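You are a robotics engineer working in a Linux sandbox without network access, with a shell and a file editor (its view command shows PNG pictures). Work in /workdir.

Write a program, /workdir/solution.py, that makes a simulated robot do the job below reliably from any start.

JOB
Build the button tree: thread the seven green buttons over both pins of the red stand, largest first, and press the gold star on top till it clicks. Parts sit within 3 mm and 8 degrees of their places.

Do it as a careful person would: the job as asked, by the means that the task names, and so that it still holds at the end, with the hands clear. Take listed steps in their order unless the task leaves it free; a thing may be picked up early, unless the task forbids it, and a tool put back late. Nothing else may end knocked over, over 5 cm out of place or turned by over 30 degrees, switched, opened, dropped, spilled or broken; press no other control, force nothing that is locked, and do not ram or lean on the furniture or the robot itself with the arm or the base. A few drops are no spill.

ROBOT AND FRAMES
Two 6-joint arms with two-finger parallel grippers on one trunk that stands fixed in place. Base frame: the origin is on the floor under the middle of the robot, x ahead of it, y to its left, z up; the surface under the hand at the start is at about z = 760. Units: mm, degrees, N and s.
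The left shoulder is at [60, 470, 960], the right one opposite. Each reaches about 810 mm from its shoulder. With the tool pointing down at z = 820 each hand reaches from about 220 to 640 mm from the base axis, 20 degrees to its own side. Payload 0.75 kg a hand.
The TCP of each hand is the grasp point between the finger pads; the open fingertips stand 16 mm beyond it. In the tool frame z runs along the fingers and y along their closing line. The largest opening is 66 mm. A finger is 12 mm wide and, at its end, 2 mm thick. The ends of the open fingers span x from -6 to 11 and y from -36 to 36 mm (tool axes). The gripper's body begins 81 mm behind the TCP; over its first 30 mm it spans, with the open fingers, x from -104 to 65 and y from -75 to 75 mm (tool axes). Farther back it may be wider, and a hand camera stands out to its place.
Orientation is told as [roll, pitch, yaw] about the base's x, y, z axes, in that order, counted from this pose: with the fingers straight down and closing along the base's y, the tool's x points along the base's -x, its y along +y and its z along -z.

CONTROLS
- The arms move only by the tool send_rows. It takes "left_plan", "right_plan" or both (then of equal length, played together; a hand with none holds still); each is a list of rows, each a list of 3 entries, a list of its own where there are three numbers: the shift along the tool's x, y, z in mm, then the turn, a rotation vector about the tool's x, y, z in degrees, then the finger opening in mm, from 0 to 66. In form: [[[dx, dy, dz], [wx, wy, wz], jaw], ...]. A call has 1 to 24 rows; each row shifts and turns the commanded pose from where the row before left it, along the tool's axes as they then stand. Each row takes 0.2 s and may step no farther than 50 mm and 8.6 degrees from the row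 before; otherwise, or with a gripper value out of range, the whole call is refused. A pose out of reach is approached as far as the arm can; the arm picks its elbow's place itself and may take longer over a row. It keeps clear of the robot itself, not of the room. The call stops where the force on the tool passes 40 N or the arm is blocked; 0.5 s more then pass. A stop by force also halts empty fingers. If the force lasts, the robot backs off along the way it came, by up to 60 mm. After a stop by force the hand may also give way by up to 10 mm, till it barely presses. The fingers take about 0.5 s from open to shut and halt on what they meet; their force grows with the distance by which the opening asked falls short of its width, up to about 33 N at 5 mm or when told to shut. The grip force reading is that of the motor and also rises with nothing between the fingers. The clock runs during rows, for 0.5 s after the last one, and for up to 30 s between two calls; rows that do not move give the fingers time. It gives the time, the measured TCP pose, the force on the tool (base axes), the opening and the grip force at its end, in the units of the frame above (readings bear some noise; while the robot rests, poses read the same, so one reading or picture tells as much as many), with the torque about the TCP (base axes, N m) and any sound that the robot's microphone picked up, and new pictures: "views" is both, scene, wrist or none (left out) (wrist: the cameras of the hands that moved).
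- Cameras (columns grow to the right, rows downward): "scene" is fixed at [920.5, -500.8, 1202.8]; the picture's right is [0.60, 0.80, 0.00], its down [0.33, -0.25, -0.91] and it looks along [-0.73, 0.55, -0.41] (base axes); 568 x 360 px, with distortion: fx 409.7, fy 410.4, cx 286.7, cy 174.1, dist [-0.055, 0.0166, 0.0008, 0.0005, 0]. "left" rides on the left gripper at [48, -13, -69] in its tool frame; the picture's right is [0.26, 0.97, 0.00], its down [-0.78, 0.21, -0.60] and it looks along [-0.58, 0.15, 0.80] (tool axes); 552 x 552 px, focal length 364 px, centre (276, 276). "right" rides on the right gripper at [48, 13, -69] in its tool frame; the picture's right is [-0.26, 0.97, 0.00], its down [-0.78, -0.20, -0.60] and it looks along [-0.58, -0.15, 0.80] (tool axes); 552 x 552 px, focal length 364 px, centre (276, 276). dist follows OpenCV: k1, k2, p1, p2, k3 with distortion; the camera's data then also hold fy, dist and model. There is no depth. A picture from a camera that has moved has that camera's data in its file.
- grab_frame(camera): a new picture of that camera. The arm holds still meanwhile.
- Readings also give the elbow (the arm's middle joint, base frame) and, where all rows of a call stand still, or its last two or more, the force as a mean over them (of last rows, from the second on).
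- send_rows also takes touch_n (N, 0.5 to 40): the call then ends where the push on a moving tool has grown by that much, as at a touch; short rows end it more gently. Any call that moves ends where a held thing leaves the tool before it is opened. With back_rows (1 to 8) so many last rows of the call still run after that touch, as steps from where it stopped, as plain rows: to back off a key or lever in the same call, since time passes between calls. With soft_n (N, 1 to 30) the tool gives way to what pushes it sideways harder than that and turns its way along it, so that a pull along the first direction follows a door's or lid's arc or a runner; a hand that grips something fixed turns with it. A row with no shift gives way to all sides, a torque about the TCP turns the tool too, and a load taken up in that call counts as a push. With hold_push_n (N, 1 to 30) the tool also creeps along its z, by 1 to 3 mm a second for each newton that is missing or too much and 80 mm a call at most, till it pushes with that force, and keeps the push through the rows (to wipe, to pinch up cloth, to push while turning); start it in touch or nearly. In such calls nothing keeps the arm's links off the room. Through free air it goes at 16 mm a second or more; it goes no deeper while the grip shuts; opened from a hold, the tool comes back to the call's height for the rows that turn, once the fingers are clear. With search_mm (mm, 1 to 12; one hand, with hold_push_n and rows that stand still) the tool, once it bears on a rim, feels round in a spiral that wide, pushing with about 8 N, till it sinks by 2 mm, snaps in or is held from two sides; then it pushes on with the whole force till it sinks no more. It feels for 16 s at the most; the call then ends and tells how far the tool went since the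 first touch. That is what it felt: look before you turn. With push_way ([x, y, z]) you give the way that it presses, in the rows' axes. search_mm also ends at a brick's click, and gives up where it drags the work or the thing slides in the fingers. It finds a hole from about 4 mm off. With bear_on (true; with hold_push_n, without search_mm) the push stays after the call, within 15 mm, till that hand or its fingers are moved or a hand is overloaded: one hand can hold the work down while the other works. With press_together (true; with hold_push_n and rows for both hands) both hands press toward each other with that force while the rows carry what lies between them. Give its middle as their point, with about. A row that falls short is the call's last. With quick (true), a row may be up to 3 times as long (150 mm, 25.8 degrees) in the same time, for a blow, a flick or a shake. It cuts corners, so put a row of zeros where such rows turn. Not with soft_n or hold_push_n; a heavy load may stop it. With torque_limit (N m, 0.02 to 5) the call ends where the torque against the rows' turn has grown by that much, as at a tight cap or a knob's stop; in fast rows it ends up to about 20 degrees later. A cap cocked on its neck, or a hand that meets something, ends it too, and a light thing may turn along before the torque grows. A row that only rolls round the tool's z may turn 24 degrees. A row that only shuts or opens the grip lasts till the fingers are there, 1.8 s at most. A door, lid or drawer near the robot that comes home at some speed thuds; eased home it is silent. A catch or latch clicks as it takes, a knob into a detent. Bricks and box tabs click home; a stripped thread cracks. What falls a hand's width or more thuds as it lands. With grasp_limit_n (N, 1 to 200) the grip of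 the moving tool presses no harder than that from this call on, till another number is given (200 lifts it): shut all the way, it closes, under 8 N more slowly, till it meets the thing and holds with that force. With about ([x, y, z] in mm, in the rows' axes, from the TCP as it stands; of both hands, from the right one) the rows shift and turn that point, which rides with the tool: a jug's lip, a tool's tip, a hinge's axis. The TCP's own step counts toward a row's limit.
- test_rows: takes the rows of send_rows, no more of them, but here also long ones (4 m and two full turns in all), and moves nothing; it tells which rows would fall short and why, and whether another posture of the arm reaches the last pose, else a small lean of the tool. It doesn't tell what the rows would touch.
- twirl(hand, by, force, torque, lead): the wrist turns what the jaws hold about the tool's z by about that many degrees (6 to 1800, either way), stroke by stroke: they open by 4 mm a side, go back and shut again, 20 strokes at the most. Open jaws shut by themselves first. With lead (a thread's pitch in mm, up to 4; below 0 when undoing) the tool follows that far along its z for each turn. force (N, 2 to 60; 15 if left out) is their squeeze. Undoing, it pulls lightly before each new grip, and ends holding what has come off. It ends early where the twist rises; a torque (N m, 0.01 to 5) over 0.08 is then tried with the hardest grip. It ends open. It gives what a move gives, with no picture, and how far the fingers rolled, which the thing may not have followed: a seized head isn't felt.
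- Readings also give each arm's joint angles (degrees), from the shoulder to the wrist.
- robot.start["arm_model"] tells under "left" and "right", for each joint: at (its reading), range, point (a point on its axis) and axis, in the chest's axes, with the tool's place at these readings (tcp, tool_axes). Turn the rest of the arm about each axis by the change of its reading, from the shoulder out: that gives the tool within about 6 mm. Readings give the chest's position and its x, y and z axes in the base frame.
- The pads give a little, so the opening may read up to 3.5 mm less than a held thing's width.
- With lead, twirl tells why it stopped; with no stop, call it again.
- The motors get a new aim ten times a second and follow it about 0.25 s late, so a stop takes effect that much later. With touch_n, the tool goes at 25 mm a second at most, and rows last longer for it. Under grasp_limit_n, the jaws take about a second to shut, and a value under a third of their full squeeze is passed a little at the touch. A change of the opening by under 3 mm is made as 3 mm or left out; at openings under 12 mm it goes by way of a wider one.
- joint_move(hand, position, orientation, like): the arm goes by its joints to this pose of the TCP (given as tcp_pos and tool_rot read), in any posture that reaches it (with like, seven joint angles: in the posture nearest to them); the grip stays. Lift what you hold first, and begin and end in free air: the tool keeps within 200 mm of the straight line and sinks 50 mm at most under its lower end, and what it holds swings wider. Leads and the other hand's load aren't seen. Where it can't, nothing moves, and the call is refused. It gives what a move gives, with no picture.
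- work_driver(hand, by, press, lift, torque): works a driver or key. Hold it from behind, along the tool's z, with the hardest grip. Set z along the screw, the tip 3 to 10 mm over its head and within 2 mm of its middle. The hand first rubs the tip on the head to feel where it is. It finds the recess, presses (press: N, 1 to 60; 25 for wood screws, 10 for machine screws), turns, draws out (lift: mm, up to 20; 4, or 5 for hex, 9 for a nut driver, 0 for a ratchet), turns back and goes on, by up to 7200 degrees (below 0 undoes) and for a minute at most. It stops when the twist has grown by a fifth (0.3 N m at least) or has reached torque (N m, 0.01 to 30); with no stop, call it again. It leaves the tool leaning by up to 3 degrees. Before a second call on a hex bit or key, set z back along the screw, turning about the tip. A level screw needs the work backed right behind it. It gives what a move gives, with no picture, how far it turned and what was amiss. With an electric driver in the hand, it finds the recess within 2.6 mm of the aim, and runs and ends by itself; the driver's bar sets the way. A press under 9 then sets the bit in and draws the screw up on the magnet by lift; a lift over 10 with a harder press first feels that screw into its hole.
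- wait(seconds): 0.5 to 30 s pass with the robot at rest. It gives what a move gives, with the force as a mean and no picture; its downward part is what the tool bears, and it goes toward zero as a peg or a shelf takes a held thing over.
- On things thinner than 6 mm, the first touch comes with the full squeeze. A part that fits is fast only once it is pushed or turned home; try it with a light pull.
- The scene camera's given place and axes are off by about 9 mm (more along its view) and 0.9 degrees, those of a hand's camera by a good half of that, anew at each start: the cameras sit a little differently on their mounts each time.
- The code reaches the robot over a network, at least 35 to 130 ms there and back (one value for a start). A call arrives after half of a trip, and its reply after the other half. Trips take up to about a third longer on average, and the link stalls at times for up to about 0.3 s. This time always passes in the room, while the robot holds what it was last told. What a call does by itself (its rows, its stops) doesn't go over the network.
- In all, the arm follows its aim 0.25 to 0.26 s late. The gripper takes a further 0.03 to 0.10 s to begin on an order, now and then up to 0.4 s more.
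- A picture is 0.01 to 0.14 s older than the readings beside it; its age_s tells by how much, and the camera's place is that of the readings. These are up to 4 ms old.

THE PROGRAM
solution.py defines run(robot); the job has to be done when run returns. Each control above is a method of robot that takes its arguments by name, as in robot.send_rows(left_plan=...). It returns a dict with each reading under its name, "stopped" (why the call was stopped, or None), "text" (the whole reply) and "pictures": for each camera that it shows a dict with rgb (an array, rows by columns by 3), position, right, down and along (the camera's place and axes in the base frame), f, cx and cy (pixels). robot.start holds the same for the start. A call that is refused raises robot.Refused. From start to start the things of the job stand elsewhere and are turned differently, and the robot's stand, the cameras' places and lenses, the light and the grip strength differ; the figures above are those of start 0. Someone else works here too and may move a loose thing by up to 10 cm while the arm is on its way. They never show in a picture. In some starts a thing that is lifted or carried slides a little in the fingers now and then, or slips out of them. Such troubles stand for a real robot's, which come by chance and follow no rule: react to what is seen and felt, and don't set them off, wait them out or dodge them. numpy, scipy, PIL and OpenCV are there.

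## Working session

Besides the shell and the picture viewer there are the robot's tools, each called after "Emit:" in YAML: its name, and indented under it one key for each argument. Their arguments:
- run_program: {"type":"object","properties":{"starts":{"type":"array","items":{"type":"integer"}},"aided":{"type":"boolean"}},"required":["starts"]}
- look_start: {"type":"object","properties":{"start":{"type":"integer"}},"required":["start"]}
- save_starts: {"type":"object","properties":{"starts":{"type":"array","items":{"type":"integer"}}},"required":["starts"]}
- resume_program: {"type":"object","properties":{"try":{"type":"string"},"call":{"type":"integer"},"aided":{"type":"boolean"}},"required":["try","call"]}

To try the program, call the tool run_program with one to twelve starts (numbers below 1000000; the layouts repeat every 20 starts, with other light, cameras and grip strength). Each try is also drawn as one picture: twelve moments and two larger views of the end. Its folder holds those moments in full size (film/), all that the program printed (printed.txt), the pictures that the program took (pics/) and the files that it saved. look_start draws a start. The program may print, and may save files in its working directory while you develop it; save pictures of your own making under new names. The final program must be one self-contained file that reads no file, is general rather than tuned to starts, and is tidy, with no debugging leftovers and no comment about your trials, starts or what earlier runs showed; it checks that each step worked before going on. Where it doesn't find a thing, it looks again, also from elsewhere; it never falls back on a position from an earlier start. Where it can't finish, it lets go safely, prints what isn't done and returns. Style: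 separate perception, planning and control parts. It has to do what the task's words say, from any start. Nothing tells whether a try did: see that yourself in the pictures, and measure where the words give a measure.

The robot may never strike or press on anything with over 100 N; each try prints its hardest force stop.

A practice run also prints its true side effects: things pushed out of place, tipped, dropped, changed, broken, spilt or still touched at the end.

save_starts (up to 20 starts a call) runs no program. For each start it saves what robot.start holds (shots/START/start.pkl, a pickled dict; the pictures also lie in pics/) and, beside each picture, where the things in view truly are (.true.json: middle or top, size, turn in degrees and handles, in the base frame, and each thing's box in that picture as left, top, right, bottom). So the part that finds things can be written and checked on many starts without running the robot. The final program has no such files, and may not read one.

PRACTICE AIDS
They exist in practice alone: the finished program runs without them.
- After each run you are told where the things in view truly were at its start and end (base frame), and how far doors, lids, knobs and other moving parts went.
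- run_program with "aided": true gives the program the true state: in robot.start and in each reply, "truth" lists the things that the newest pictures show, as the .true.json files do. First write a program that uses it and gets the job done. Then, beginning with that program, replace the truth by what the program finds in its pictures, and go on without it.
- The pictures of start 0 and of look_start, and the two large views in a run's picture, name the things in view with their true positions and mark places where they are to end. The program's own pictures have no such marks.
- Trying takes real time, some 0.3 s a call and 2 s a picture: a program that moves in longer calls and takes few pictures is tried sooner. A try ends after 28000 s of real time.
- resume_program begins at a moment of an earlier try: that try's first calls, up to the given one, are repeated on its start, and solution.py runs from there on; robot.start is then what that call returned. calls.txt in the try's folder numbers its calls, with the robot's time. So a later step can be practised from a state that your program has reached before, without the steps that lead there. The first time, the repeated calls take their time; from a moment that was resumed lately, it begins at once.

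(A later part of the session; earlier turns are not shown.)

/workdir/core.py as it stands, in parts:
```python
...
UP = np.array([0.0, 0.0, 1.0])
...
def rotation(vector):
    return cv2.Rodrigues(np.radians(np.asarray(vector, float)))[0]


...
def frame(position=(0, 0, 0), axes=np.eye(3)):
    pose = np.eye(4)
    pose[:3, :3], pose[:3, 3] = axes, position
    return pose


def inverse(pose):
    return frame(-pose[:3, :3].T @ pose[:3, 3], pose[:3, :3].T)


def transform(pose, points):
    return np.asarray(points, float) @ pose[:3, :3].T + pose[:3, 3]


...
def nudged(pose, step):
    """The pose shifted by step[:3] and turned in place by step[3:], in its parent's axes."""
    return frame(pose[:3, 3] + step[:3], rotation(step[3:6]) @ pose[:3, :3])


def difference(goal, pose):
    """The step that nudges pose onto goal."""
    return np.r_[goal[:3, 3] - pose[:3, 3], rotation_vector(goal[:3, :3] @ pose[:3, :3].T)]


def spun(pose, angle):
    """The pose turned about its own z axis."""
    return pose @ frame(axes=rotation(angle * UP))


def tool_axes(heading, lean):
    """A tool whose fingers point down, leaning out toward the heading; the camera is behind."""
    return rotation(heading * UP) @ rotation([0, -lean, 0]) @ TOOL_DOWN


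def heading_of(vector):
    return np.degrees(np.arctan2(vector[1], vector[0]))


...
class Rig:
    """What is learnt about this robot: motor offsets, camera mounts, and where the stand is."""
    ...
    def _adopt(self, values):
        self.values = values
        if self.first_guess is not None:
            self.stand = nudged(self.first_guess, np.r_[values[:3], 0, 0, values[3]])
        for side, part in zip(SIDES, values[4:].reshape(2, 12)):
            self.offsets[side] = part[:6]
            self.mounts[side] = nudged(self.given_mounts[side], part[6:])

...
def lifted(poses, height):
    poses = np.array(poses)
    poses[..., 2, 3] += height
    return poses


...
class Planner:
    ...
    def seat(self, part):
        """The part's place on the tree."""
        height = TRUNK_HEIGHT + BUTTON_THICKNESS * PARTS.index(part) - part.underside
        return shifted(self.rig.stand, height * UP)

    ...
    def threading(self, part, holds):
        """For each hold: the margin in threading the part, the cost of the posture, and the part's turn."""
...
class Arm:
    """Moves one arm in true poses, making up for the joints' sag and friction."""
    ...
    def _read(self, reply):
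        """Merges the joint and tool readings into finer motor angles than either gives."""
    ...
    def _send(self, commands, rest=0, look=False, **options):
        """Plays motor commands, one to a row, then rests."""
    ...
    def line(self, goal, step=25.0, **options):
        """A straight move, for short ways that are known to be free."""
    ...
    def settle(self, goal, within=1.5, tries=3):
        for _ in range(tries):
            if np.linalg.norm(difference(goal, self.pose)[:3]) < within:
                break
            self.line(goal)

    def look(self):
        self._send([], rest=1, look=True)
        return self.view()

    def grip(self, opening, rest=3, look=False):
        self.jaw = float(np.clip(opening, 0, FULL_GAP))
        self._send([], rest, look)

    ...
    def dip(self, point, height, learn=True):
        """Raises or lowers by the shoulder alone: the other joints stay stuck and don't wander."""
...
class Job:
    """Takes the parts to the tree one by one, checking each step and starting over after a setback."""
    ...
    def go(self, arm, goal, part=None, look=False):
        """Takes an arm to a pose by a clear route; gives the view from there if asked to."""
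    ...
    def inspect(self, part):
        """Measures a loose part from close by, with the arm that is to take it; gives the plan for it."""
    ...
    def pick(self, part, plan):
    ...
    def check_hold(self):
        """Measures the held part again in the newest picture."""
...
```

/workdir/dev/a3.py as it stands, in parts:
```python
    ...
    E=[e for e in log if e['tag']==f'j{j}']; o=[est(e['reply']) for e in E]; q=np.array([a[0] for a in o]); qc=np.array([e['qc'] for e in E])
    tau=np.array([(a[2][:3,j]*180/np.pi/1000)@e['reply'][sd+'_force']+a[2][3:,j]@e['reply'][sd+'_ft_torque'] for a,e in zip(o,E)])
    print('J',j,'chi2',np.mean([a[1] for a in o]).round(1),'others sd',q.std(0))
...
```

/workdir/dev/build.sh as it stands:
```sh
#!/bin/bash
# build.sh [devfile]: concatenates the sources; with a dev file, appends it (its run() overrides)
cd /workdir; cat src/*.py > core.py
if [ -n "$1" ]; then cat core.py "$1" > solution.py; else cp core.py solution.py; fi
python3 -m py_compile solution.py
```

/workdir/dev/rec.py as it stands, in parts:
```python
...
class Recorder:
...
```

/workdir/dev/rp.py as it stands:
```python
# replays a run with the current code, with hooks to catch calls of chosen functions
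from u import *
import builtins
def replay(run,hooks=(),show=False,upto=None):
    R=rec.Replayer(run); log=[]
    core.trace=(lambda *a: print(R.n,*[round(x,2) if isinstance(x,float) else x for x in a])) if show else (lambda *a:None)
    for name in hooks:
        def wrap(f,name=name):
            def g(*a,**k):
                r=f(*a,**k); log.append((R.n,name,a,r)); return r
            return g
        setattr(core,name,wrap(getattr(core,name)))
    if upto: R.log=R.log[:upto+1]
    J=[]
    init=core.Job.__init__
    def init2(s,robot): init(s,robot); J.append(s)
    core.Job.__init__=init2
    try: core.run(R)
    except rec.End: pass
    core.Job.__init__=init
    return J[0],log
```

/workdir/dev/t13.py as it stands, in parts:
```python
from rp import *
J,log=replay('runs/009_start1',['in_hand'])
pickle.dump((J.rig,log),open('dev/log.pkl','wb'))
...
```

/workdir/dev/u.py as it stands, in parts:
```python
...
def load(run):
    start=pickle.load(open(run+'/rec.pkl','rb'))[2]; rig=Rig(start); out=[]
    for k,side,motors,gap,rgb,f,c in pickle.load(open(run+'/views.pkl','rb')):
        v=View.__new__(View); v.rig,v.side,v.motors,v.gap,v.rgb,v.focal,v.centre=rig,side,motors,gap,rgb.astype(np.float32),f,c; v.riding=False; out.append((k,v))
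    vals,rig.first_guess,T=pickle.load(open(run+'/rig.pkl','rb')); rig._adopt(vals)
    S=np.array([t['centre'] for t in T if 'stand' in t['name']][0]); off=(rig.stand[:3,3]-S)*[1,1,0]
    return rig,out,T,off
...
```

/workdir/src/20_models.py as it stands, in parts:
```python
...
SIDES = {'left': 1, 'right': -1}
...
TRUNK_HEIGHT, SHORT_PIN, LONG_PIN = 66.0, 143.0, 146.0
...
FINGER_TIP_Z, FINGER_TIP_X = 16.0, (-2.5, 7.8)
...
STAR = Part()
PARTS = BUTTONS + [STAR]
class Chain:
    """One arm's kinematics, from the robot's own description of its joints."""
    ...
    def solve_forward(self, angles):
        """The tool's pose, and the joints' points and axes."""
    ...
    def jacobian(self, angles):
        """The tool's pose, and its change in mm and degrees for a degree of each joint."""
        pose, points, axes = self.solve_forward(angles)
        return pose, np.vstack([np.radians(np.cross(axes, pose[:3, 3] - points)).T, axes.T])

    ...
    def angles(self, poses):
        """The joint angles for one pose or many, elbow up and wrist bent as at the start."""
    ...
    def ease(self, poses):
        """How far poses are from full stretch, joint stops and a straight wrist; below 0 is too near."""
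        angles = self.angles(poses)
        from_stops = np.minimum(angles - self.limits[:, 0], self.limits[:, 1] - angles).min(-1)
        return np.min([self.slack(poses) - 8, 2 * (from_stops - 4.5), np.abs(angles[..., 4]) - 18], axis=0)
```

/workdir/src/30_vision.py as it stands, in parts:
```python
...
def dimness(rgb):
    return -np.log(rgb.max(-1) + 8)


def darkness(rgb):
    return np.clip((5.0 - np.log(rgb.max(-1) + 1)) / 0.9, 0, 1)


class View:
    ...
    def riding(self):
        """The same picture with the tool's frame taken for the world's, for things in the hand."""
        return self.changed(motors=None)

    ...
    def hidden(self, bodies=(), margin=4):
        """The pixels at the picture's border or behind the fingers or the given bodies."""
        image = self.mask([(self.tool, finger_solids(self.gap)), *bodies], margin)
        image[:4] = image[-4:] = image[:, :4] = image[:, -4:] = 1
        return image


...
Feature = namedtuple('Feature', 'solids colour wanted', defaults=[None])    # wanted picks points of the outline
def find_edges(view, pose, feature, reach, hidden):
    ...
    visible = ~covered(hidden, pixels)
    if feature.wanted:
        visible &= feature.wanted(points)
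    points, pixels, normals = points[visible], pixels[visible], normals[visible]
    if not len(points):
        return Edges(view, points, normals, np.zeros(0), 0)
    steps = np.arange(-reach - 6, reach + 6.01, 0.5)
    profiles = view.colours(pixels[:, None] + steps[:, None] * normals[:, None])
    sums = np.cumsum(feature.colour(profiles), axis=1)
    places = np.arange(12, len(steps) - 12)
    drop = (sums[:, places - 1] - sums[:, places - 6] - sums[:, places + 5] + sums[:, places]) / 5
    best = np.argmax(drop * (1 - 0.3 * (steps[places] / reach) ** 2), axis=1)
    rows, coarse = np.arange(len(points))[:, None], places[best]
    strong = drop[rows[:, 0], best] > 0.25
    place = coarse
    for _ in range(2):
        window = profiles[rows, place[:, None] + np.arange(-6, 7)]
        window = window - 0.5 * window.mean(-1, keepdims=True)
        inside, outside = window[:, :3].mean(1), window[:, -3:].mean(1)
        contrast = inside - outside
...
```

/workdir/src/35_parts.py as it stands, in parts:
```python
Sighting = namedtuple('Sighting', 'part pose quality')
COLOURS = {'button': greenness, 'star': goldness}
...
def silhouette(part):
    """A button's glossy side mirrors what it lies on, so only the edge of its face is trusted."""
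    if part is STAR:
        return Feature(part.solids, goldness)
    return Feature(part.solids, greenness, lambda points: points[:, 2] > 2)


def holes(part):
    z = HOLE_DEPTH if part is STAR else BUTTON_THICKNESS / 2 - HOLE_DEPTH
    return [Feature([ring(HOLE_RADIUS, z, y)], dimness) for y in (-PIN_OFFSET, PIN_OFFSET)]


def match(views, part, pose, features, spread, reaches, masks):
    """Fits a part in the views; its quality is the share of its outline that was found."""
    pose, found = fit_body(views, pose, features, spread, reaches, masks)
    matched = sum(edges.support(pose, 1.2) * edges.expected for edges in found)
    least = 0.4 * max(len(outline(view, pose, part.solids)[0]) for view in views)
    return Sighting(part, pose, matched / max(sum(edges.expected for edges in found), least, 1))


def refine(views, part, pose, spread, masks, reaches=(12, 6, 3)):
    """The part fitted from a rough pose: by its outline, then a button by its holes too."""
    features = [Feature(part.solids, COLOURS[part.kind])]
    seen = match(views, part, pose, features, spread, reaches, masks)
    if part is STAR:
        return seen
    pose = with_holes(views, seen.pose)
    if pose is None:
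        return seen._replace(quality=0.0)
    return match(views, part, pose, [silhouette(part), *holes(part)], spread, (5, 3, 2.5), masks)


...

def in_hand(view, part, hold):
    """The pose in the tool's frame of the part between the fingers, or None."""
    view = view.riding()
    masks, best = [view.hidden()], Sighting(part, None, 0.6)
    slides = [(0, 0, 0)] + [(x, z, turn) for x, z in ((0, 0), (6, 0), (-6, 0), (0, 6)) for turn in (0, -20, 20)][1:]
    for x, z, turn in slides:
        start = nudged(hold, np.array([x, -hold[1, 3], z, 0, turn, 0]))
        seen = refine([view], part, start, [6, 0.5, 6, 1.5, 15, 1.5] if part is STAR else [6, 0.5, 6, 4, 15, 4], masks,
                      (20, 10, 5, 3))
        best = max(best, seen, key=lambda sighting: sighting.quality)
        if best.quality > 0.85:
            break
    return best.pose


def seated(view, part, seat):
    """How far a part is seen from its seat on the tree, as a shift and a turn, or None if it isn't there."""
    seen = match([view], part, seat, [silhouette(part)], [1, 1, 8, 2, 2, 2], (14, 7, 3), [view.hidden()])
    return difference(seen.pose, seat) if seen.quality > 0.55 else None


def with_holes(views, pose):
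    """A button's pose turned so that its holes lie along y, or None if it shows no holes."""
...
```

View /workdir/dev/m.png

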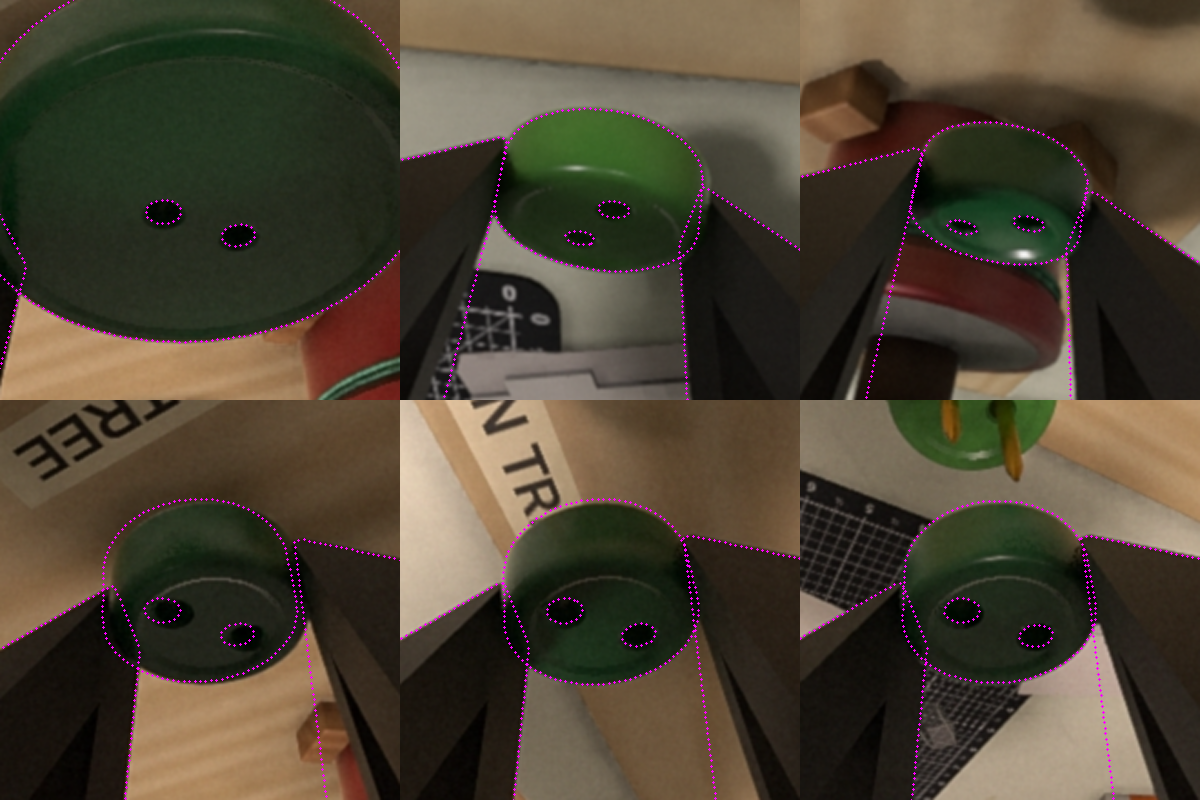

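```bash
cd /workdir && cat > dev/ck.py <<'E'
import pickle,numpy as np
def save(job,PARTS,path,start):
    d=dict(start=start,values=job.rig.values,first=job.rig.first_guess,stand=job.rig.stand,main=job.planner.main,stacked=[PARTS.index(p) for p in job.planner.stacked],
      loose={PARTS.index(p):v for p,v in job.planner.loose.items()},arms={s:{k:getattr(a,k) for k in('command','sag','way','jaw','motors','gap')} for s,a in job.arms.items()})
    pickle.dump(d,open(path,'wb'))
def restore(Job,PARTS,robot,path):
    d=pickle.load(open(path,'rb')); live=robot.start; robot.start=d['start']; job=Job(robot)
    job.rig.first_guess=d['first']; job.rig._adopt(d['values']); job.rig.stand=d['stand']; job.planner.main=d['main']
    job.planner.stacked=[PARTS[k] for k in d['stacked']]; job.planner.loose={PARTS[k]:v for k,v in d['loose'].items()}
    for s,a in job.arms.items(): vars(a).update(d['arms'][s])
    return job
E
cat > dev/t14.py <<'E'
from rp import *
import ck
rows=[]
snd=core.Arm._send
def s2(a,*x,**k):
    snd(a,*x,**k); pose,J=a.chain.jacobian(a.motors); T=np.array(a.reply[a.side+'_ft_torque'])
    tau=np.degrees(J[:3].T)@a.force/1000+J[3:].T@T
    rows.append((a.side,a.command-a.motors,tau,a.motors.copy(),a.gap))
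core.Arm._send=s2
J,log=replay('runs/009_start1')
ck.save(J,PARTS,'runs/009_start1/ck_208.pkl',rec.load('runs/009_start1')[0][2])
pickle.dump(rows,open('dev/rows.pkl','wb'))
for side in SIDES:
    L=np.array([r[1] for r in rows if r[0]==side]); T=np.array([r[2] for r in rows if r[0]==side]); Q=np.array([r[3] for r in rows if r[0]==side]); ch=J.rig.chains[side]
    G=[]
    for q in Q:
        pose,pts,ax=ch.solve_forward(q); G.append(np.r_[[np.cross(ax[j],p-pts[j])[2] for j in (1,2,3,4) for p in (pts[2],pts[4],pose[:3,3])]].reshape(4,3))
    G=np.array(G)/100
    for j in range(6):
        A=np.c_[L[:,j],np.ones(len(L))]
        if 1<=j<=4: A=np.c_[A,G[:,j-1]]
        c=np.linalg.lstsq(A,T[:,j],rcond=1e-6)[0]; print(side,j,'K',c.round(3),'res',np.std(A@c-T[:,j]).round(3),'lag',L[:,j].mean().round(2),L[:,j].std().round(2))
E
python3 dev/t14.py; tail -3 runs/009_start1/calls.txt | cut -c1-300
```

```text
the 25 mm button sits askew in the fingers
left 0 K [-1.19  0.09] res 0.547 lag 0.12 0.25
left 1 K [-1.6  -8.73  2.78 -3.56  0.66] res 1.447 lag -0.34 0.69
left 2 K [-3.25  7.87  0.    2.11  0.38] res 2.317 lag 0.33 0.48
left 3 K [    -0.06     -1.91 -10826.54   1811.26     -0.5 ] res 0.245 lag 0.1 0.5
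left 4 K [-2.97 -3.51  1.2   0.    2.09] res 1.677 lag -0.25 0.32
left 5 K [-0.04  0.01] res 0.062 lag -0.08 0.46
right 0 K [-0.74  0.12] res 0.326 lag 0.07 0.25
right 1 K [-1.21 -0.    0.44 -0.02 -0.01] res 1.231 lag -0.19 0.73
right 2 K [-3.02 -1.41 -0.   -1.57  0.85] res 1.581 lag 0.34 0.48
right 3 K [   -0.06     0.25 -1684.6   2254.2      0.45] res 0.177 lag -0.16 0.35
right 4 K [ 0.25  0.08 -0.11  0.    0.08] res 1.437 lag -0.43 0.32
right 5 K [-0.12  0.03] res 0.063 lag 0.34 0.4
206 455.7 s send_rows
207 457.0 s send_rows
208 458.4 s send_rows
```

```bash
cd /workdir && python3 - <<'E'
def sub(f,a,b,n=1):
    s=open(f).read(); assert s.count(a)>=1,(f,a); open(f,'w').write(s.replace(a,b))
f='src/30_vision.py'
sub(f,"""    sums = np.cumsum(feature.colour(profiles), axis=1)
    places = np.arange(12, len(steps) - 12)
    drop = (sums[:, places - 1] - sums[:, places - 6] - sums[:, places + 5] + sums[:, places]) / 5
""","""    sums = np.cumsum(np.atleast_3d(feature.colour(profiles)), axis=1)
    places = np.arange(12, len(steps) - 12)
    drop = (sums[:, places - 1] - sums[:, places - 6] - sums[:, places + 5] + sums[:, places]).max(-1) / 5
""")
sub(f,"def darkness(rgb):",'''def or_shade(colour):
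    """Adds a second cue to a colour, for things in the hand's shadow."""
    return lambda rgb: np.stack([colour(rgb), 0.6 * dimness(rgb)], -1)


def darkness(rgb):''')
f='src/35_parts.py'
s=open(f).read(); i=s.index('def in_hand'); j=s.index('def seated')
s=s[:i]+'''def in_hand(view, part, hold):
    """The pose in the tool's frame of the part between the fingers, or None."""
    view = view.riding()
    masks, best = [view.hidden()], Sighting(part, None, 0.55)
    features = [Feature(part.solids, or_shade(COLOURS[part.kind]))]
    spread = [6, 0.5, 6, 1.5, 15, 1.5] if part is STAR else [6, 0.5, 6, 4, 15, 4]
    for (x, z), turn in itertools.product(((0, 0), (6, 0), (-6, 0), (0, 6)), (0, -20, 20)):
        start = nudged(hold, np.array([x, -hold[1, 3] * (part is not STAR), z, 0, turn, 0]))
        seen = match([view], part, start, features, spread, (16, 8, 4), masks)
        if part is not STAR:
            pose = with_holes([view], seen.pose)
            if pose is None:
                continue
            seen = match([view], part, pose, features + holes(part), spread, (5, 3, 2.5), masks)
        best = max(best, seen, key=lambda sighting: sighting.quality)
        if best.quality > 0.75:
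            break
    return best.pose


'''+s[j:]
open(f,'w').write(s)
E
dev/build.sh; cat > dev/t15.py <<'E'
from u import *
rig,log=pickle.load(open('dev/log.pkl','rb'))
for n,name,(v,part,hold),r in log:
    part=[p for p in PARTS if p.width==part.width][0]
    P=in_hand(v,part,hold); v=v.riding()
    q=match([v],part,P,[Feature(part.solids,or_shade(greenness))]+holes(part),[.1]*6,(2.5,),[v.hidden()]).quality
    print(n,part.width,round(q,2),difference(P,hold),P[:3,3],'' if r is None else difference(P,r))
E
python3 dev/t15.py
```

```text
34 58 0.68 [-0.67  0.16 -0.09 -0.61  0.44 -0.46] [ 2.93 -0.15 12.64] [-0.29 -0.13  0.19 -0.28  0.16 -0.03]
35 58 0.68 [-0.21 -0.12  0.26 -0.11  0.06  1.25] [ 3.01 -0.13 12.71] [-0.3  -0.09  0.32  0.06  0.12  0.68]
51 52 0.79 [-0.43 -0.69  0.43  0.05 -0.03  0.22] [ 3.88  0.01 13.04] [-0.61 -0.26  0.59 -0.24  0.37  0.44]
53 52 0.63 [-0.46 -0.27  0.3   0.79  1.12  3.9 ] [ 4.04 -0.01 12.75] [-0.27 -0.16  0.05  0.93  0.62  3.29]
66 46 0.74 [-0.52 -0.47  0.63  1.13  0.35  0.91] [ 5.28 -0.13 13.29] [-0.45 -0.14  0.49 -0.07  0.34  0.16]
68 46 0.6 [-0.52 -0.14  0.97 -0.74  0.4  -0.53] [ 5.2  -0.13 13.77] [-0.26 -0.08  0.42 -0.22 -0.4  -0.04]
86 40 0.79 [-1.86  0.82  1.68  0.2  -0.99 -0.42] [ 3.26 -0.05 14.03] [-0.97 -0.26  1.54 -0.36 -0.7  -0.52]
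88 40 0.67 [-0.71 -0.24  0.97  0.3   0.02  2.71] [ 3.51 -0.03 13.46] [-0.21 -0.11  0.14  0.43  0.34  2.03]
105 35 0.85 [-1.85 -1.44  1.3   0.42  0.15 -0.18] [ 4.32  0.19 12.88] [-0.53  0.09  0.62 -0.65  0.36 -2.12]
106 35 0.85 [-0.56  0.19  0.82  0.4   0.25  0.56] [ 4.29  0.3  13.09] [-0.53  0.15  0.57  0.42  0.58  0.42]
119 35 0.79 [-1.14 -0.98  1.34 -0.61 -0.79 -0.91] [ 4.5  -0.09 13.66] [-0.79 -0.22  1.21 -0.28 -0.33 -0.24]
120 35 0.68 [-0.56 -0.2   0.97 -0.57  0.48  2.41] [ 4.73 -0.07 13.41] [-0.15 -0.06  0.    0.96  0.73  2.38]
138 30 0.95 [-1.21  0.91  1.56  1.19 -2.33 -0.64] [ 3.23  0.23 13.69] [ 0.56 -0.07 -0.94 -0.08  0.4  -0.  ]
139 30 0.97 [ 1.33  0.02 -2.44 -1.    1.72  0.26] [ 4.    0.33 12.19] [ 0.4  -0.05 -0.93  0.3   1.16 -0.27]
153 30 0.86 [-0.82 -0.61  1.74 -0.35 -0.87 -0.1 ] [ 3.81 -0.16 14.35] [-0.89 -0.27  1.47 -0.35 -0.77 -0.31]
154 30 0.62 [-0.29 -0.16  0.37 -0.16  1.61  3.69] [ 4.41 -0.05 13.25] [-0.01 -0.09 -0.34  0.97  1.63  3.31]
169 25 0.72 [-2.35  0.9   3.54  0.86 -1.29  0.61] [ 2.63  0.45 16.54] [-1.04  0.43  1.77  1.08 -0.52  0.17]
170 25 0.89 [-0.18  0.31  0.4  -1.79  1.37 -2.57] [ 3.49  0.33 15.17] [-0.57  0.21  0.85 -0.67  0.12 -1.37]
183 25 0.78 [-0.96  1.13  0.44 -0.21 -0.42 -0.26] [ 3.73 -0.12 13.2 ] 
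197 25 0.83 [-1.85  0.4   2.06  0.26 -0.8  -2.42] [ 2.9  -0.15 13.78] [-0.98 -0.3   1.55 -0.56 -0.36 -1.24]
199 25 0.71 [-0.65 -0.23  0.93 -1.62  1.16  3.6 ] [ 3.23 -0.08 13.16] [-0.29 -0.17  0.23  0.92  0.74  2.88]
```

```bash
cd /workdir && python3 - <<'E'
def sub(f,a,b,n=1):
    s=open(f).read(); assert s.count(a)>=1,(f,a); open(f,'w').write(s.replace(a,b))
f='src/35_parts.py'
s=open(f).read(); i=s.index('def in_hand'); j=s.index('def seated')
s=s[:i]+'''def in_hand(view, part, hold):
    """The pose in the tool's frame of the part between the fingers, or None."""
    view = view.riding()
    masks, best = [view.hidden()], Sighting(part, None, 0.6)
    spread = [6, 0.5, 6, 1.5, 15, 1.5] if part is STAR else [6, 0.5, 6, 4, 15, 4]
    for (x, z), turn in itertools.product(((0, 0), (6, 0), (-6, 0), (0, 6)), (0, -20, 20)):
        start = nudged(hold, np.array([x, 0, z, 0, turn, 0]))
        best = max(best, refine([view], part, start, spread, masks, (16, 8, 4)), key=lambda seen: seen.quality)
        if best.quality > 0.8:
            break
    return best.pose


'''+s[j:]
open(f,'w').write(s)
sub(f,"return Feature(part.solids, goldness)","return Feature(part.solids, or_shade(goldness))")
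sub(f,"return Feature(part.solids, greenness, lambda","return Feature(part.solids, or_shade(greenness), lambda")
sub(f,"""    features = [Feature(part.solids, COLOURS[part.kind])]
    seen = match(views, part, pose, features, spread, reaches, masks)
    if part is STAR:
        return seen
""","""    seen = match(views, part, pose, [Feature(part.solids, COLOURS[part.kind])], spread, reaches, masks)
    if part is STAR:
        return match(views, part, seen.pose, [silhouette(part)], spread, (4, 2.5), masks)
""")
E
dev/build.sh; sed -i 's/\[Feature(part.solids,or_shade(greenness))\]/[silhouette(part)]/' dev/t15.py; python3 dev/t15.py;  python3 dev/t8.py 0 7 2>&1 | awk '{print}' | cut -c1-100 | grep -vE "q (0\.9|1\.0)"
```

```text
34 58 0.98 [-0.36  0.3  -0.37 -0.31  0.27 -0.24] [ 3.24  0.   12.36] [ 0.02  0.02 -0.08  0.03 -0.01  0.18]
35 58 0.91 [ 0.1  -0.03 -0.07 -0.17 -0.06  0.6 ] [ 3.32 -0.05 12.38] [ 0.01 -0.   -0.01  0.01  0.    0.03]
51 52 1.0 [ 0.18 -0.43 -0.17  0.29 -0.4  -0.2 ] [ 4.5   0.27 12.45] [ 0.    0.   -0.    0.01  0.    0.02]
53 52 0.9 [-0.2  -0.11  0.26 -0.17  0.5   0.61] [ 4.3   0.16 12.71] [-0.01 -0.    0.01 -0.03 -0.    0.  ]
66 46 1.0 [-0.06 -0.33  0.12  1.24  0.02  0.8 ] [ 5.74  0.01 12.78] [ 0.01  0.01 -0.02  0.03  0.01  0.05]
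68 46 0.7 [-0.3  -0.06  0.58 -0.6   0.61 -0.69] [ 5.42 -0.05 13.38] [-0.04  0.01  0.03 -0.09 -0.19 -0.21]
86 40 0.99 [-0.88  1.08  0.13  0.57 -0.29  0.11] [ 4.23  0.21 12.48] [ 0.01  0.   -0.01  0.   -0.    0.01]
88 40 0.83 [-0.51 -0.13  0.83 -0.12 -0.31  0.74] [ 3.71  0.07 13.32] [-0.01 -0.01  0.    0.02  0.01  0.06]
105 35 0.93 [-1.32 -1.53  0.69  1.06 -0.2   1.95] [ 4.85  0.1  12.27] [-0.01 -0.    0.01 -0.01  0.    0.  ]
106 35 1.0 [-0.05  0.05  0.28 -0.01 -0.34  0.16] [ 4.8   0.15 12.54] [-0.02  0.01  0.03  0.01 -0.01  0.02]
119 35 0.95 [-0.35 -0.76  0.12 -0.31 -0.45 -0.65] [ 5.29  0.14 12.44] [ 0.    0.   -0.01  0.02  0.    0.02]
120 35 0.8 [-0.39 -0.13  0.92 -1.52 -0.2   0.1 ] [ 4.9  -0.   13.37] [ 0.03  0.01 -0.04  0.01  0.02  0.07]
138 30 0.9 [-1.75  0.99  2.46  1.36 -2.75 -0.51] [ 2.7   0.31 14.59] [ 0.03  0.01 -0.04  0.09 -0.01  0.12]
139 30 0.9 [ 1.43 -0.06 -2.39 -1.33  0.97  0.14] [ 4.1   0.24 12.24] [ 0.5  -0.13 -0.88 -0.03  0.39 -0.38]
153 30 1.0 [ 0.08 -0.34  0.27  0.01 -0.1   0.22] [ 4.7   0.11 12.88] [ 0.    0.   -0.    0.01 -0.    0.  ]
154 30 0.79 [-0.32 -0.08  0.78 -1.26 -0.05  0.21] [ 4.38  0.03 13.66] [-0.04 -0.01  0.07 -0.13 -0.07 -0.15]
169 25 0.73 [-1.15  0.41  1.5  -0.37 -0.67  0.29] [ 3.83 -0.04 14.5 ] [ 0.15 -0.06 -0.28 -0.15  0.09 -0.16]
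170 25 0.93 [ 0.28  0.12 -0.27 -1.11  1.09 -1.03] [ 3.96  0.14 14.51] [-0.11  0.02  0.18  0.02 -0.15  0.17]
183 25 0.78 [-0.34  1.34 -0.56  0.51 -0.11  0.9 ] [ 4.36  0.09 12.2 ] 
197 25 0.92 [-0.84  0.7   0.49  0.74 -0.47 -1.22] [ 3.9   0.15 12.21] [ 0.02 -0.   -0.02 -0.08 -0.04 -0.04]
199 25 0.75 [-0.4  -0.07  0.79 -2.59  0.35  0.55] [ 3.48  0.08 13.02] [-0.05 -0.01  0.09 -0.05 -0.14 -0.14]
runs/008_start0 survey 1.4s
30 [-1. -1.  1.]
24 [ 2. -2. -6.] | [-0.2 -0.1 -0.3] tilt 99.1/99 yaw -0.0 q 0.88 0.7s
runs/008_start14 survey 1.7s
24 [-7.  3.  3.] | [-4.2 -2.2 -1.5] tilt 98.0/99 yaw -0.0 q 0.82 0.7s
runs/008_start17 survey 1.2s
40 [-1.  1.  3.] | [-0.3  0.9  1. ] tilt 17.4/17 yaw -0.2 q 0.89 0.5s
24 [-2.  1.  3.] | [-0.8  1.1  0.8] tilt 98.7/99 yaw 0.2 q 0.87 0.7s
runs/008_start2 survey 1.9s
24 [-2.  1. -2.] | [-1.2  1.  -0.3] tilt 112.0/112 yaw -0.5 q 0.75 1.0s
runs/008_start3 survey 1.3s
runs/008_start6 survey 1.2s
58 [ 2. -0.  0.] NOT LOCATED
25 [-1.  1.  2.] | [0.1 0.3 1.2] tilt 39.9/40 yaw -1.4 q 0.82 0.4s
24 [0. 1. 1.] | [0.1 0.3 1.3] tilt 86.4/85 yaw 1.3 q 0.84 0.6s
runs/008_start9 survey 0.9s
24 MISSING | [-0.4  2.4 -2. ] tilt 112.1/112 yaw 1.7 q 0.81 0.1s
```

```bash
cd /workdir && cat > dev/head.py <<'E'


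import sys; sys.path.insert(0,'/workdir/dev'); import rec as _rec, ck as _ck
np.set_printoptions(precision=1,suppress=True,linewidth=200)
_R=[None]
def trace(*a):
    with open('trace.txt','a') as f: print(_R[0].n if _R[0] else '',*[round(float(x),2) if isinstance(x,float) else x for x in a],file=f)
E
cat dev/head.py - > dev/x4.py <<'E'
def run(robot):
    R=_R[0]=_rec.Recorder(robot); job=_ck.restore(Job,PARTS,R,'/workdir/runs/009_start1/ck_208.pkl'); part=STAR
    plan=job.inspect(part); job.pick(part,plan)
    arm,part,hold,_=job.held; seat=job.planner.seat(part); tips=job.rig.stand[2,3]+LONG_PIN
    def over(height,hold):
        _,_,turn=job.planner.threading(part,hold[None])
        return lifted(spun(seat,turn[0]),tips+height-seat[2,3]-part.underside)@inverse(hold)
    job.go(arm,over(25,hold),part,look=True); hold=job.check_hold(); underside=transform(hold,part.underside*UP)
    goal=over(6,hold); arm.line(lifted(goal,7)); arm.settle(goal,within=1.0,tries=4); arm.look()
    trace('before',difference(arm.pose@hold,over(0,hold)@hold),arm.force)
    arm.dip(underside,tips-9,learn=False); arm.look()
    trace('dip',difference(arm.pose@hold,over(0,hold)@hold),arm.force,arm.reply['text'][:600])
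    _ck.save(job,PARTS,'ck_%d.pkl'%(208+R.n),R.start)
    import pickle; pickle.dump(hold,open('hold.pkl','wb'))
    for k in range(4):
        c=arm.command.copy(); c[1]+=0.6*arm.way[1]; arm._send([c],rest=1,look=k%2==1)
        trace('more',difference(arm.pose@hold,over(0,hold)@hold),arm.force,[l for l in arm.reply['text'].split('\n') if 'sound' in l or 'click' in l],[k for k in arm.reply if 'sound' in k])
E
dev/build.sh dev/x4.py
```

```text
(no output)
```

Emit:
resume_program:
  try: "009_start1"
  call: 208
  aided: true

```text
start 1: the program ran to its end; ended at 492 s after 21 calls; force stops 0; side effects: tree button is still touched; tree star is still touched; picture: runs/010_start1/film.png
truly, at the start (base frame, mm): jumbo button middle [356.0, -65.0, 774.0], turned 35.0 degrees; jumbo button middle [504.0, -145.0, 774.0], turned -1.0 degrees; jumbo button middle [316.0, 85.0, 773.0], turned 40.0 degrees; jumbo button middle [521.0, -316.0, 774.0], turned -70.0 degrees; jumbo button middle [523.0, 228.0, 774.0], turned -86.0 degrees; jumbo button middle [536.0, 129.0, 771.0], turned -34.0 degrees; jumbo button middle [473.0, 16.0, 774.0], turned -144.0 degrees; star topper middle [458.0, -342.0, 779.0], turned 48.0 degrees; tree stand middle [465.0, -50.0, 842.0], turned -90.0 degrees; button tree board middle [425.0, -50.0, 769.0], turned -90.0 degrees; foam square sheet middle [639.0, 130.0, 763.0], turned -73.0 degrees; paper top hat middle [681.0, -48.0, 764.0], turned -3.0 degrees
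truly, at the end (base frame, mm): jumbo button middle [465.0, -49.0, 840.0], turned 90.0 degrees; jumbo button middle [465.0, -49.0, 850.0], turned -90.0 degrees; jumbo button middle [466.0, -49.0, 860.0], turned -90.0 degrees; jumbo button middle [465.0, -49.0, 870.0], turned 90.0 degrees; jumbo button middle [465.0, -49.0, 880.0], turned -90.0 degrees; jumbo button middle [466.0, -48.0, 890.0], turned -90.0 degrees; jumbo button middle [466.0, -48.0, 900.0], turned -90.0 degrees; star topper middle [465.0, -48.0, 932.0], turned 87.0 degrees; tree stand middle [465.0, -49.0, 842.0], turned -90.0 degrees; button tree board middle [425.0, -50.0, 769.0], turned -90.0 degrees; paper top hat middle [681.0, -48.0, 764.0], turned -3.0 degrees; white card scrap middle [695.0, -49.0, 762.0], its own corners [[665.0, 15.0, 762.0], [660.0, -113.0, 762.0], [733.0, -112.0, 762.0], [731.0, 15.0, 762.0]], 100% lying open; foam square sheet middle [639.0, 130.0, 763.0], turned -73.0 degrees; clear tape runner cap middle [728.0, 69.0, 768.0], turned 46.0 degrees; grid mat middle [752.0, -50.0, 761.0], turned -90.0 degrees; large snowman button middle [793.0, 25.0, 764.0], turned -154.0 degrees
```

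```bash
cd /workdir && cat runs/010_start1/trace.txt; ls runs/010_start1 runs/010_start1/pics | head -50 | tr '\n' ' '; tail -3 runs/010_start1/calls.txt
```

```text
3 pick 24 right direct 0.91 [ 0.1 -0.   0.2 -0.8  0.8 -0.1]
7   grip [ 0.3  0.8  0.6  0.1 -0.2  0.1] 22.8
8   hold [-0.3  0.9 -1.2 -3.6 -1.   0.2]
10   hold [-0.3 -0.6 -0.2 -2.   1.9 -1.8]
15 before [-0.1  0.7  6.4  0.  -0.1  0.1] [-0.6 -2.7  3.1]
17 dip [-1.  -0.3 -6.4 -1.1  0.4  0.1] [-1.  -1.7  4.4] time_s: 488.1
left_tcp_pos: [279.7, 432.2, 1010.4]
left_tool_rot: [-2.2, 1.0, 2.3]
left_force: [1.0, 0.4, 0.3]
left_mean force: [0.18, -0.08, -0.12]
left_ft_torque: [-0.01, 0.06, -0.04]
left_finger_gap: 39.3
left_grip_force: 0.0
left_joint angles: [7.7, -24.8, 0.0, 123.9, 2.3, 81.5, 9.7]
left_elbow: [-10.9, 480.0, 1257.0]
right_tcp_pos: [456.4, -60.4, 909.5]
right_tool_rot: [9.6, -78.2, -16.4]
right_force: [-1.0, -1.7, 4.4]
right_mean force: [-1.34, -1.85, 4.67]
right_ft_torque: [0.09, 0.17, 0.01]
right_finger_gap: 22.8
right_grip_force: 33.3
right_joint angles: [64.9, 42.4, 0.0, 87.3, -92.6, 
18 more [-0.8 -0.1 -6.6 -1.2  0.3  0.2] [-1.3 -4.2  8.1] [] []
19 more [-0.3  0.5 -6.9 -1.8 -0.4 -0. ] [-5.8 -8.  11.9] [] []
20 more [ 0.2  1.  -7.  -2.  -0.8  0.2] [-4.2 -3.8 13.5] [] []
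21 more [ 0.5  1.5 -7.2 -2.1 -1.1  0.3] [-3.6 -2.8 15.2] [] []
runs/010_start1: calls.txt ck_225.pkl film film.png hold.pkl pics printed.txt rec.pkl solution.py trace.txt  runs/010_start1/pics: 248_right.json 248_right.png 249_right.json 249_right.png 250_right.json 250_right.png 251_right.json 251_right.png 256_right.json 256_right.png 259_right.json 259_right.png 264_right.json 264_right.png 266_right.json 266_right.png 268_right.json 268_right.png 270_right.json 270_right.png 227 490.1 s send_rows
228 491.1 s send_rows
229 492.0 s send_rows
```

View /workdir/runs/010_start1/film.png

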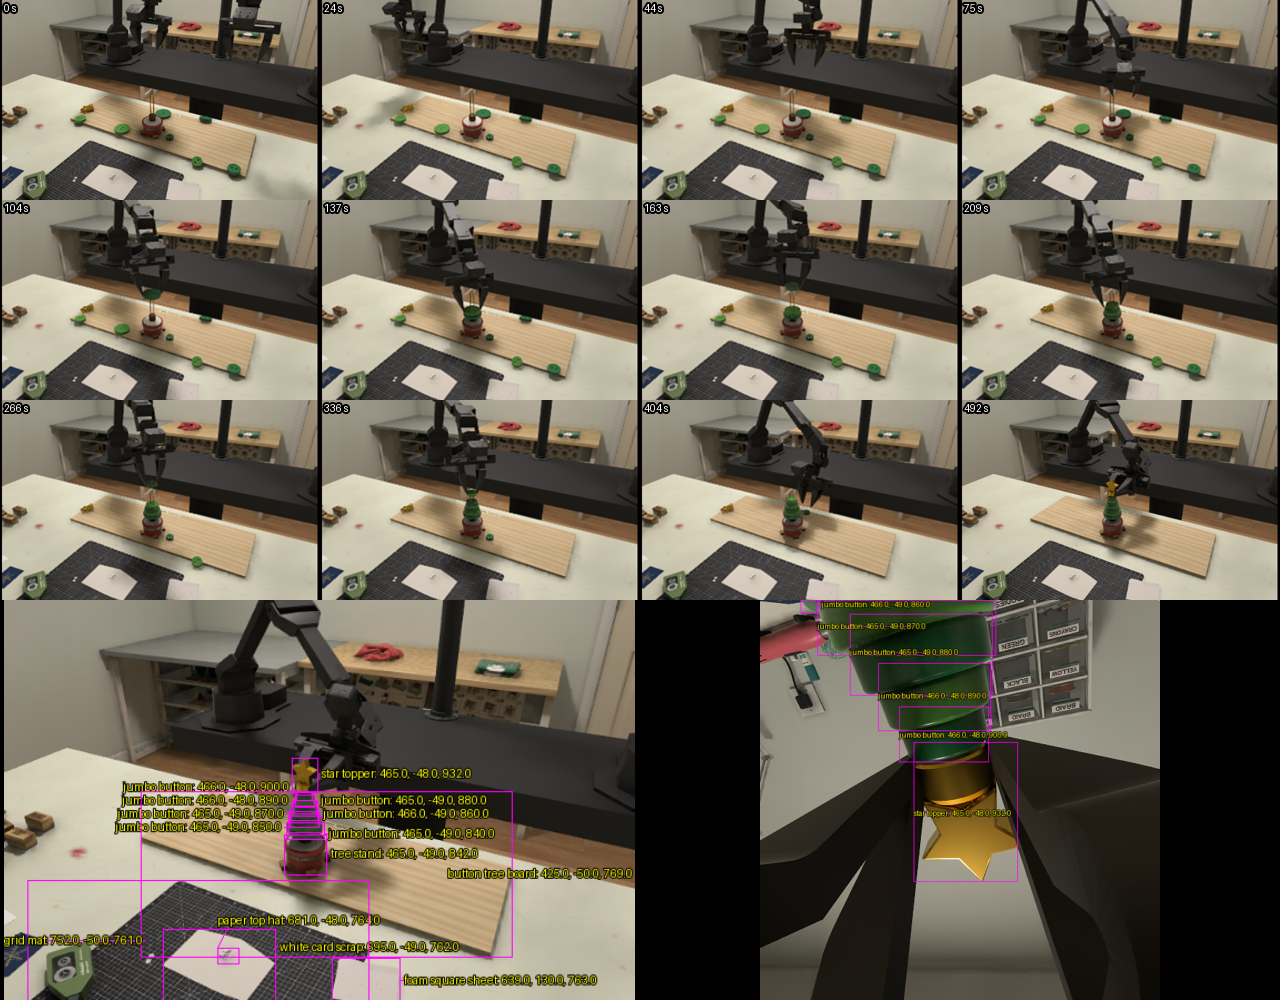

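```bash
cd /workdir && python3 - <<'E'
import cv2,numpy as np,sys
sys.path.insert(0,'dev'); import rec
ims=[cv2.resize(cv2.imread(f'runs/010_start1/pics/{n}_right.png')[100:370,150:420],None,fx=1.6,fy=1.6,interpolation=cv2.INTER_CUBIC) for n in (264,266,270)]
cv2.imwrite('dev/m.png',np.hstack(ims))
L=rec.load('runs/010_start1'); print(L[-1][2].keys()); print(L[-1][2]['text'][-700:]); print([t for t in L[-1][2]['truth'] if 'star' in t['name']])
E
```

```text
dict_keys(['stopped', 'text', 'time_s', 'left_tcp_pos', 'left_tool_rot', 'left_force', 'left_ft_torque', 'left_finger_gap', 'left_grip_force', 'left_joint angles', 'left_elbow', 'right_tcp_pos', 'right_tool_rot', 'right_force', 'right_ft_torque', 'right_finger_gap', 'right_grip_force', 'right_joint angles', 'right_elbow', "right joints allow a turn about the tool's z of", 'chest position', 'chest axes', 'truth', 'pictures'])
010.4]
left_tool_rot: [-2.2, 0.9, 2.3]
left_force: [0.8, 0.7, 0.6]
left_ft_torque: [0.02, -0.06, -0.04]
left_finger_gap: 39.3
left_grip_force: 0.1
left_joint angles: [7.7, -24.8, 0.0, 123.9, 2.3, 81.5, 9.7]
left_elbow: [-10.9, 480.0, 1257.0]
right_tcp_pos: [457.9, -58.7, 908.5]
right_tool_rot: [6.0, -79.9, -12.7]
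right_force: [-3.6, -2.8, 15.2]
right_ft_torque: [0.06, 0.01, -0.08]
right_finger_gap: 22.8
right_grip_force: 32.8
right_joint angles: [65.0, 43.5, 0.0, 86.7, -94.1, 69.5, 130.3]
right_elbow: [165.0, -244.1, 1137.0]
right joints allow a turn about the tool's z of: [40.0, -300.0]
chest position: [-0.2, 0.1, 960.1]
chest axes: [[1.0, 0.0, 0.0003], [0.0, 1.0, 0.0], [-0.0003, 0.0, 1.0]]
[{'name': 'star topper', 'centre': [465.0, -48.0, 932.0], 'size': [40.0, 24.0, 50.0], 'yaw': 87.0, 'tilt': 4, 'foot_top_z': [906.0, 958.0]}]
```

View /workdir/dev/m.png

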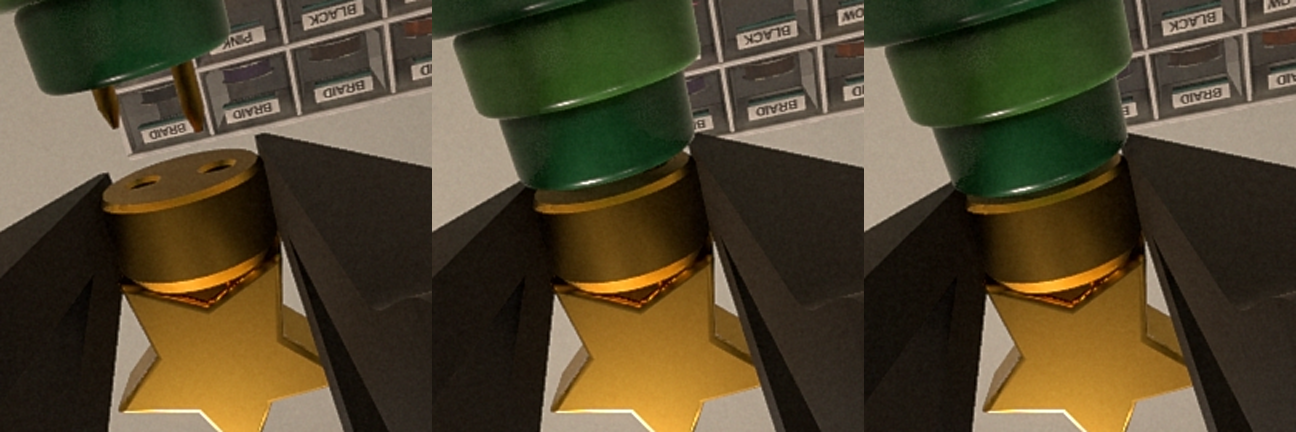

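```bash
cd /workdir && cat > dev/t16.py <<'E'
from u import *
def lags(run,side,start,first=None):
    ch=Chain(start,side); L=rec.load(run); out=[]; cmd=first if first is not None else ch.tool
    class R: pass
    R.start=start; rig=Rig(start); a=Arm(R,rig,side)
    for n,(name,k,r) in enumerate(L[1:],1):
        if name!='send_rows' or isinstance(r,str): continue
        for row in k.get(side+'_plan',[]): cmd=cmd@frame(row[0],rotation(row[1]))
        a._read(r); pose,J=ch.jacobian(a.motors)
        out.append((n,ch.angles(cmd)-a.motors,a.force,J,a.motors.copy(),np.array(r[side+'_ft_torque'])))
    return out
if __name__=='__main__':
    d=pickle.load(open('runs/009_start1/ck_208.pkl','rb')); ch=Chain(d['start'],'right'); print(ch.span,ch.hand_length)
    for n,lag,F,J,q,T in lags('runs/010_start1','right',d['start'],ch.pose(d['arms']['right']['command']))[-8:]:
        print(n,lag,F,T,-np.degrees(J[:3].T)@F/1000,-np.degrees(J[2])/1000)
E
python3 dev/t16.py
```

```text
605.8288288587198 199.74098227454468
14 [ 0.07  0.39 -0.02  0.33  0.3   0.12] [-0.8 -2.5  2.4] [-0.12  0.02  0.07] [ 0.66  1.2   0.13  0.05 -0.68 -0.  ] [-0.    0.54  0.3   0.15 -0.12  0.  ]
15 [ 0.07  0.38 -0.03  0.32  0.3   0.13] [-0.6 -2.7  3.1] [-0.08  0.06  0.1 ] [ 0.83  1.57  0.32  0.14 -0.8  -0.  ] [-0.    0.54  0.3   0.15 -0.12  0.  ]
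16 [ 0.06  0.8  -0.2   0.36  0.4  -0.07] [-1.4 -1.2  4.9] [0.13 0.18 0.07] [-0.1   2.56  1.04  0.51 -0.77 -0.  ] [-0.    0.54  0.29  0.14 -0.12  0.  ]
17 [ 0.05  0.79 -0.19  0.37  0.35 -0.07] [-1.  -1.7  4.4] [0.09 0.17 0.01] [ 0.26  2.27  0.83  0.4  -0.8  -0.  ] [-0.    0.54  0.29  0.14 -0.12  0.  ]
18 [ 0.05  1.3  -0.18  0.56  0.3  -0.07] [-1.3 -4.2  8.1] [0.09 0.06 0.01] [ 1.13  4.15  1.36  0.63 -1.64 -0.  ] [-0.    0.54  0.29  0.14 -0.12  0.  ]
19 [-0.04  1.26  0.39  0.94 -0.5   0.14] [-5.8 -8.  11.9] [0.14 0.06 0.07] [ 0.8   5.92  1.24  0.56 -2.7  -0.  ] [-0.    0.54  0.29  0.14 -0.12  0.  ]
20 [-0.    1.67  0.41  1.45 -0.6   0.03] [-4.2 -3.8 13.5] [0.05 0.1  0.09] [-0.21  7.03  2.74  1.33 -2.25 -0.  ] [-0.    0.54  0.29  0.14 -0.12  0.  ]
21 [ 0.    2.12  0.41  1.87 -0.69 -0.15] [-3.6 -2.8 15.2] [ 0.06  0.01 -0.08] [-0.37  8.01  3.5   1.71 -2.31 -0.  ] [-0.    0.54  0.29  0.14 -0.12  0.  ]
```

```bash
cd /workdir && cat dev/head.py - > dev/x4.py <<'E'
def run(robot):
    import pickle
    R=_R[0]=_rec.Recorder(robot); R.start=pickle.load(open('/workdir/runs/009_start1/ck_208.pkl','rb'))['start']
    job=_ck.restore(Job,PARTS,R,'/workdir/runs/010_start1/ck_225.pkl'); part=STAR; arm=job.main
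    seat=job.planner.seat(part)
    def star(): return [(t['centre'],t['tilt'],t['yaw'],t['foot_top_z']) for t in arm.reply.get('truth',[]) if 'star' in t['name']]
    arm.grip(40,look=True); trace('open',star())
    arm.line(arm.pose@frame(-45*UP),look=True); v=arm.view()
    s=match([v],STAR,seat,[silhouette(STAR)],[2,2,8,4,4,4],(14,7,3),[v.hidden()]); trace('seen',s.quality,difference(s.pose,seat),star())
    job.planner.stacked.append(STAR)
    point=np.array([FINGER_TIP_X[1],0,FINGER_TIP_Z]); 
    goal=frame(transform(seat,[0,0,39]),tool_axes(heading_of(seat[:3,0]),20))@frame(-point)
    trace('ease',arm.chain.ease(goal))
    arm.jaw=22; job.go(arm,lifted(goal,25),look=True); arm.settle(lifted(goal,6),within=1); arm.look()
    C=np.array([.23,.23,.23,1,.9,2])
    arm.line(lifted(goal,-1),step=3,learn=False); base=arm.command.copy(); pose,J=arm.chain.jacobian(arm.angles)
    trace('touch',transform(inverse(seat)@arm.pose,point),arm.force)
    for F in (5,10,15,20,25,30):
        arm._send(np.linspace(arm.command,base-C*np.degrees(J[2])/1000*F,3)[1:],rest=1,look=True)
        t=arm.reply['text']; trace(F,transform(inverse(seat)@arm.pose,point),difference(arm.pose,pose)[3:],arm.force,star(),[l for l in t.split('\n') if not l.startswith(('left','right','chest','time'))])
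        if 'click' in t: break
    arm._send([base],rest=1); arm.line(lifted(goal,40),look=True); trace('end',star())
E
dev/build.sh dev/x4.py
```

```text
(no output)
```

Emit:
resume_program:
  try: "010_start1"
  call: 225
  aided: true

```text
start 1: the program ran to its end; ended at 511 s after 16 calls; force stops 0; side effects: none; picture: runs/011_start1/film.png
truly, at the start (base frame, mm): jumbo button middle [356.0, -65.0, 774.0], turned 35.0 degrees; jumbo button middle [504.0, -145.0, 774.0], turned -1.0 degrees; jumbo button middle [316.0, 85.0, 773.0], turned 40.0 degrees; jumbo button middle [521.0, -316.0, 774.0], turned -70.0 degrees; jumbo button middle [523.0, 228.0, 774.0], turned -86.0 degrees; jumbo button middle [536.0, 129.0, 771.0], turned -34.0 degrees; jumbo button middle [473.0, 16.0, 774.0], turned -144.0 degrees; star topper middle [458.0, -342.0, 779.0], turned 48.0 degrees; tree stand middle [465.0, -50.0, 842.0], turned -90.0 degrees; button tree board middle [425.0, -50.0, 769.0], turned -90.0 degrees; foam square sheet middle [639.0, 130.0, 763.0], turned -73.0 degrees; paper top hat middle [681.0, -48.0, 764.0], turned -3.0 degrees
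truly, at the end (base frame, mm): jumbo button middle [464.0, -50.0, 840.0], turned 90.0 degrees; jumbo button middle [464.0, -50.0, 850.0], turned -90.0 degrees; jumbo button middle [465.0, -50.0, 860.0], turned -90.0 degrees; jumbo button middle [464.0, -50.0, 870.0], turned 90.0 degrees; jumbo button middle [464.0, -50.0, 880.0], turned -90.0 degrees; jumbo button middle [465.0, -50.0, 890.0], turned -90.0 degrees; jumbo button middle [465.0, -50.0, 900.0], turned -90.0 degrees; star topper middle [464.0, -50.0, 931.0], turned 87.0 degrees; tree stand middle [464.0, -50.0, 842.0], turned -90.0 degrees; button tree board middle [425.0, -50.0, 769.0], turned -90.0 degrees; paper top hat middle [681.0, -48.0, 764.0], turned -3.0 degrees; foam square backing paper middle [635.0, 93.0, 765.0], turned -73.0 degrees; foam square backing paper middle [625.0, 103.0, 765.0], turned -73.0 degrees; foam square backing paper middle [633.0, 99.0, 765.0], turned -73.0 degrees; foam square backing paper middle [623.0, 109.0, 765.0], turned -73.0 degrees; foam square backing paper middle [631.0, 105.0, 765.0], turned -73.0 degrees
```

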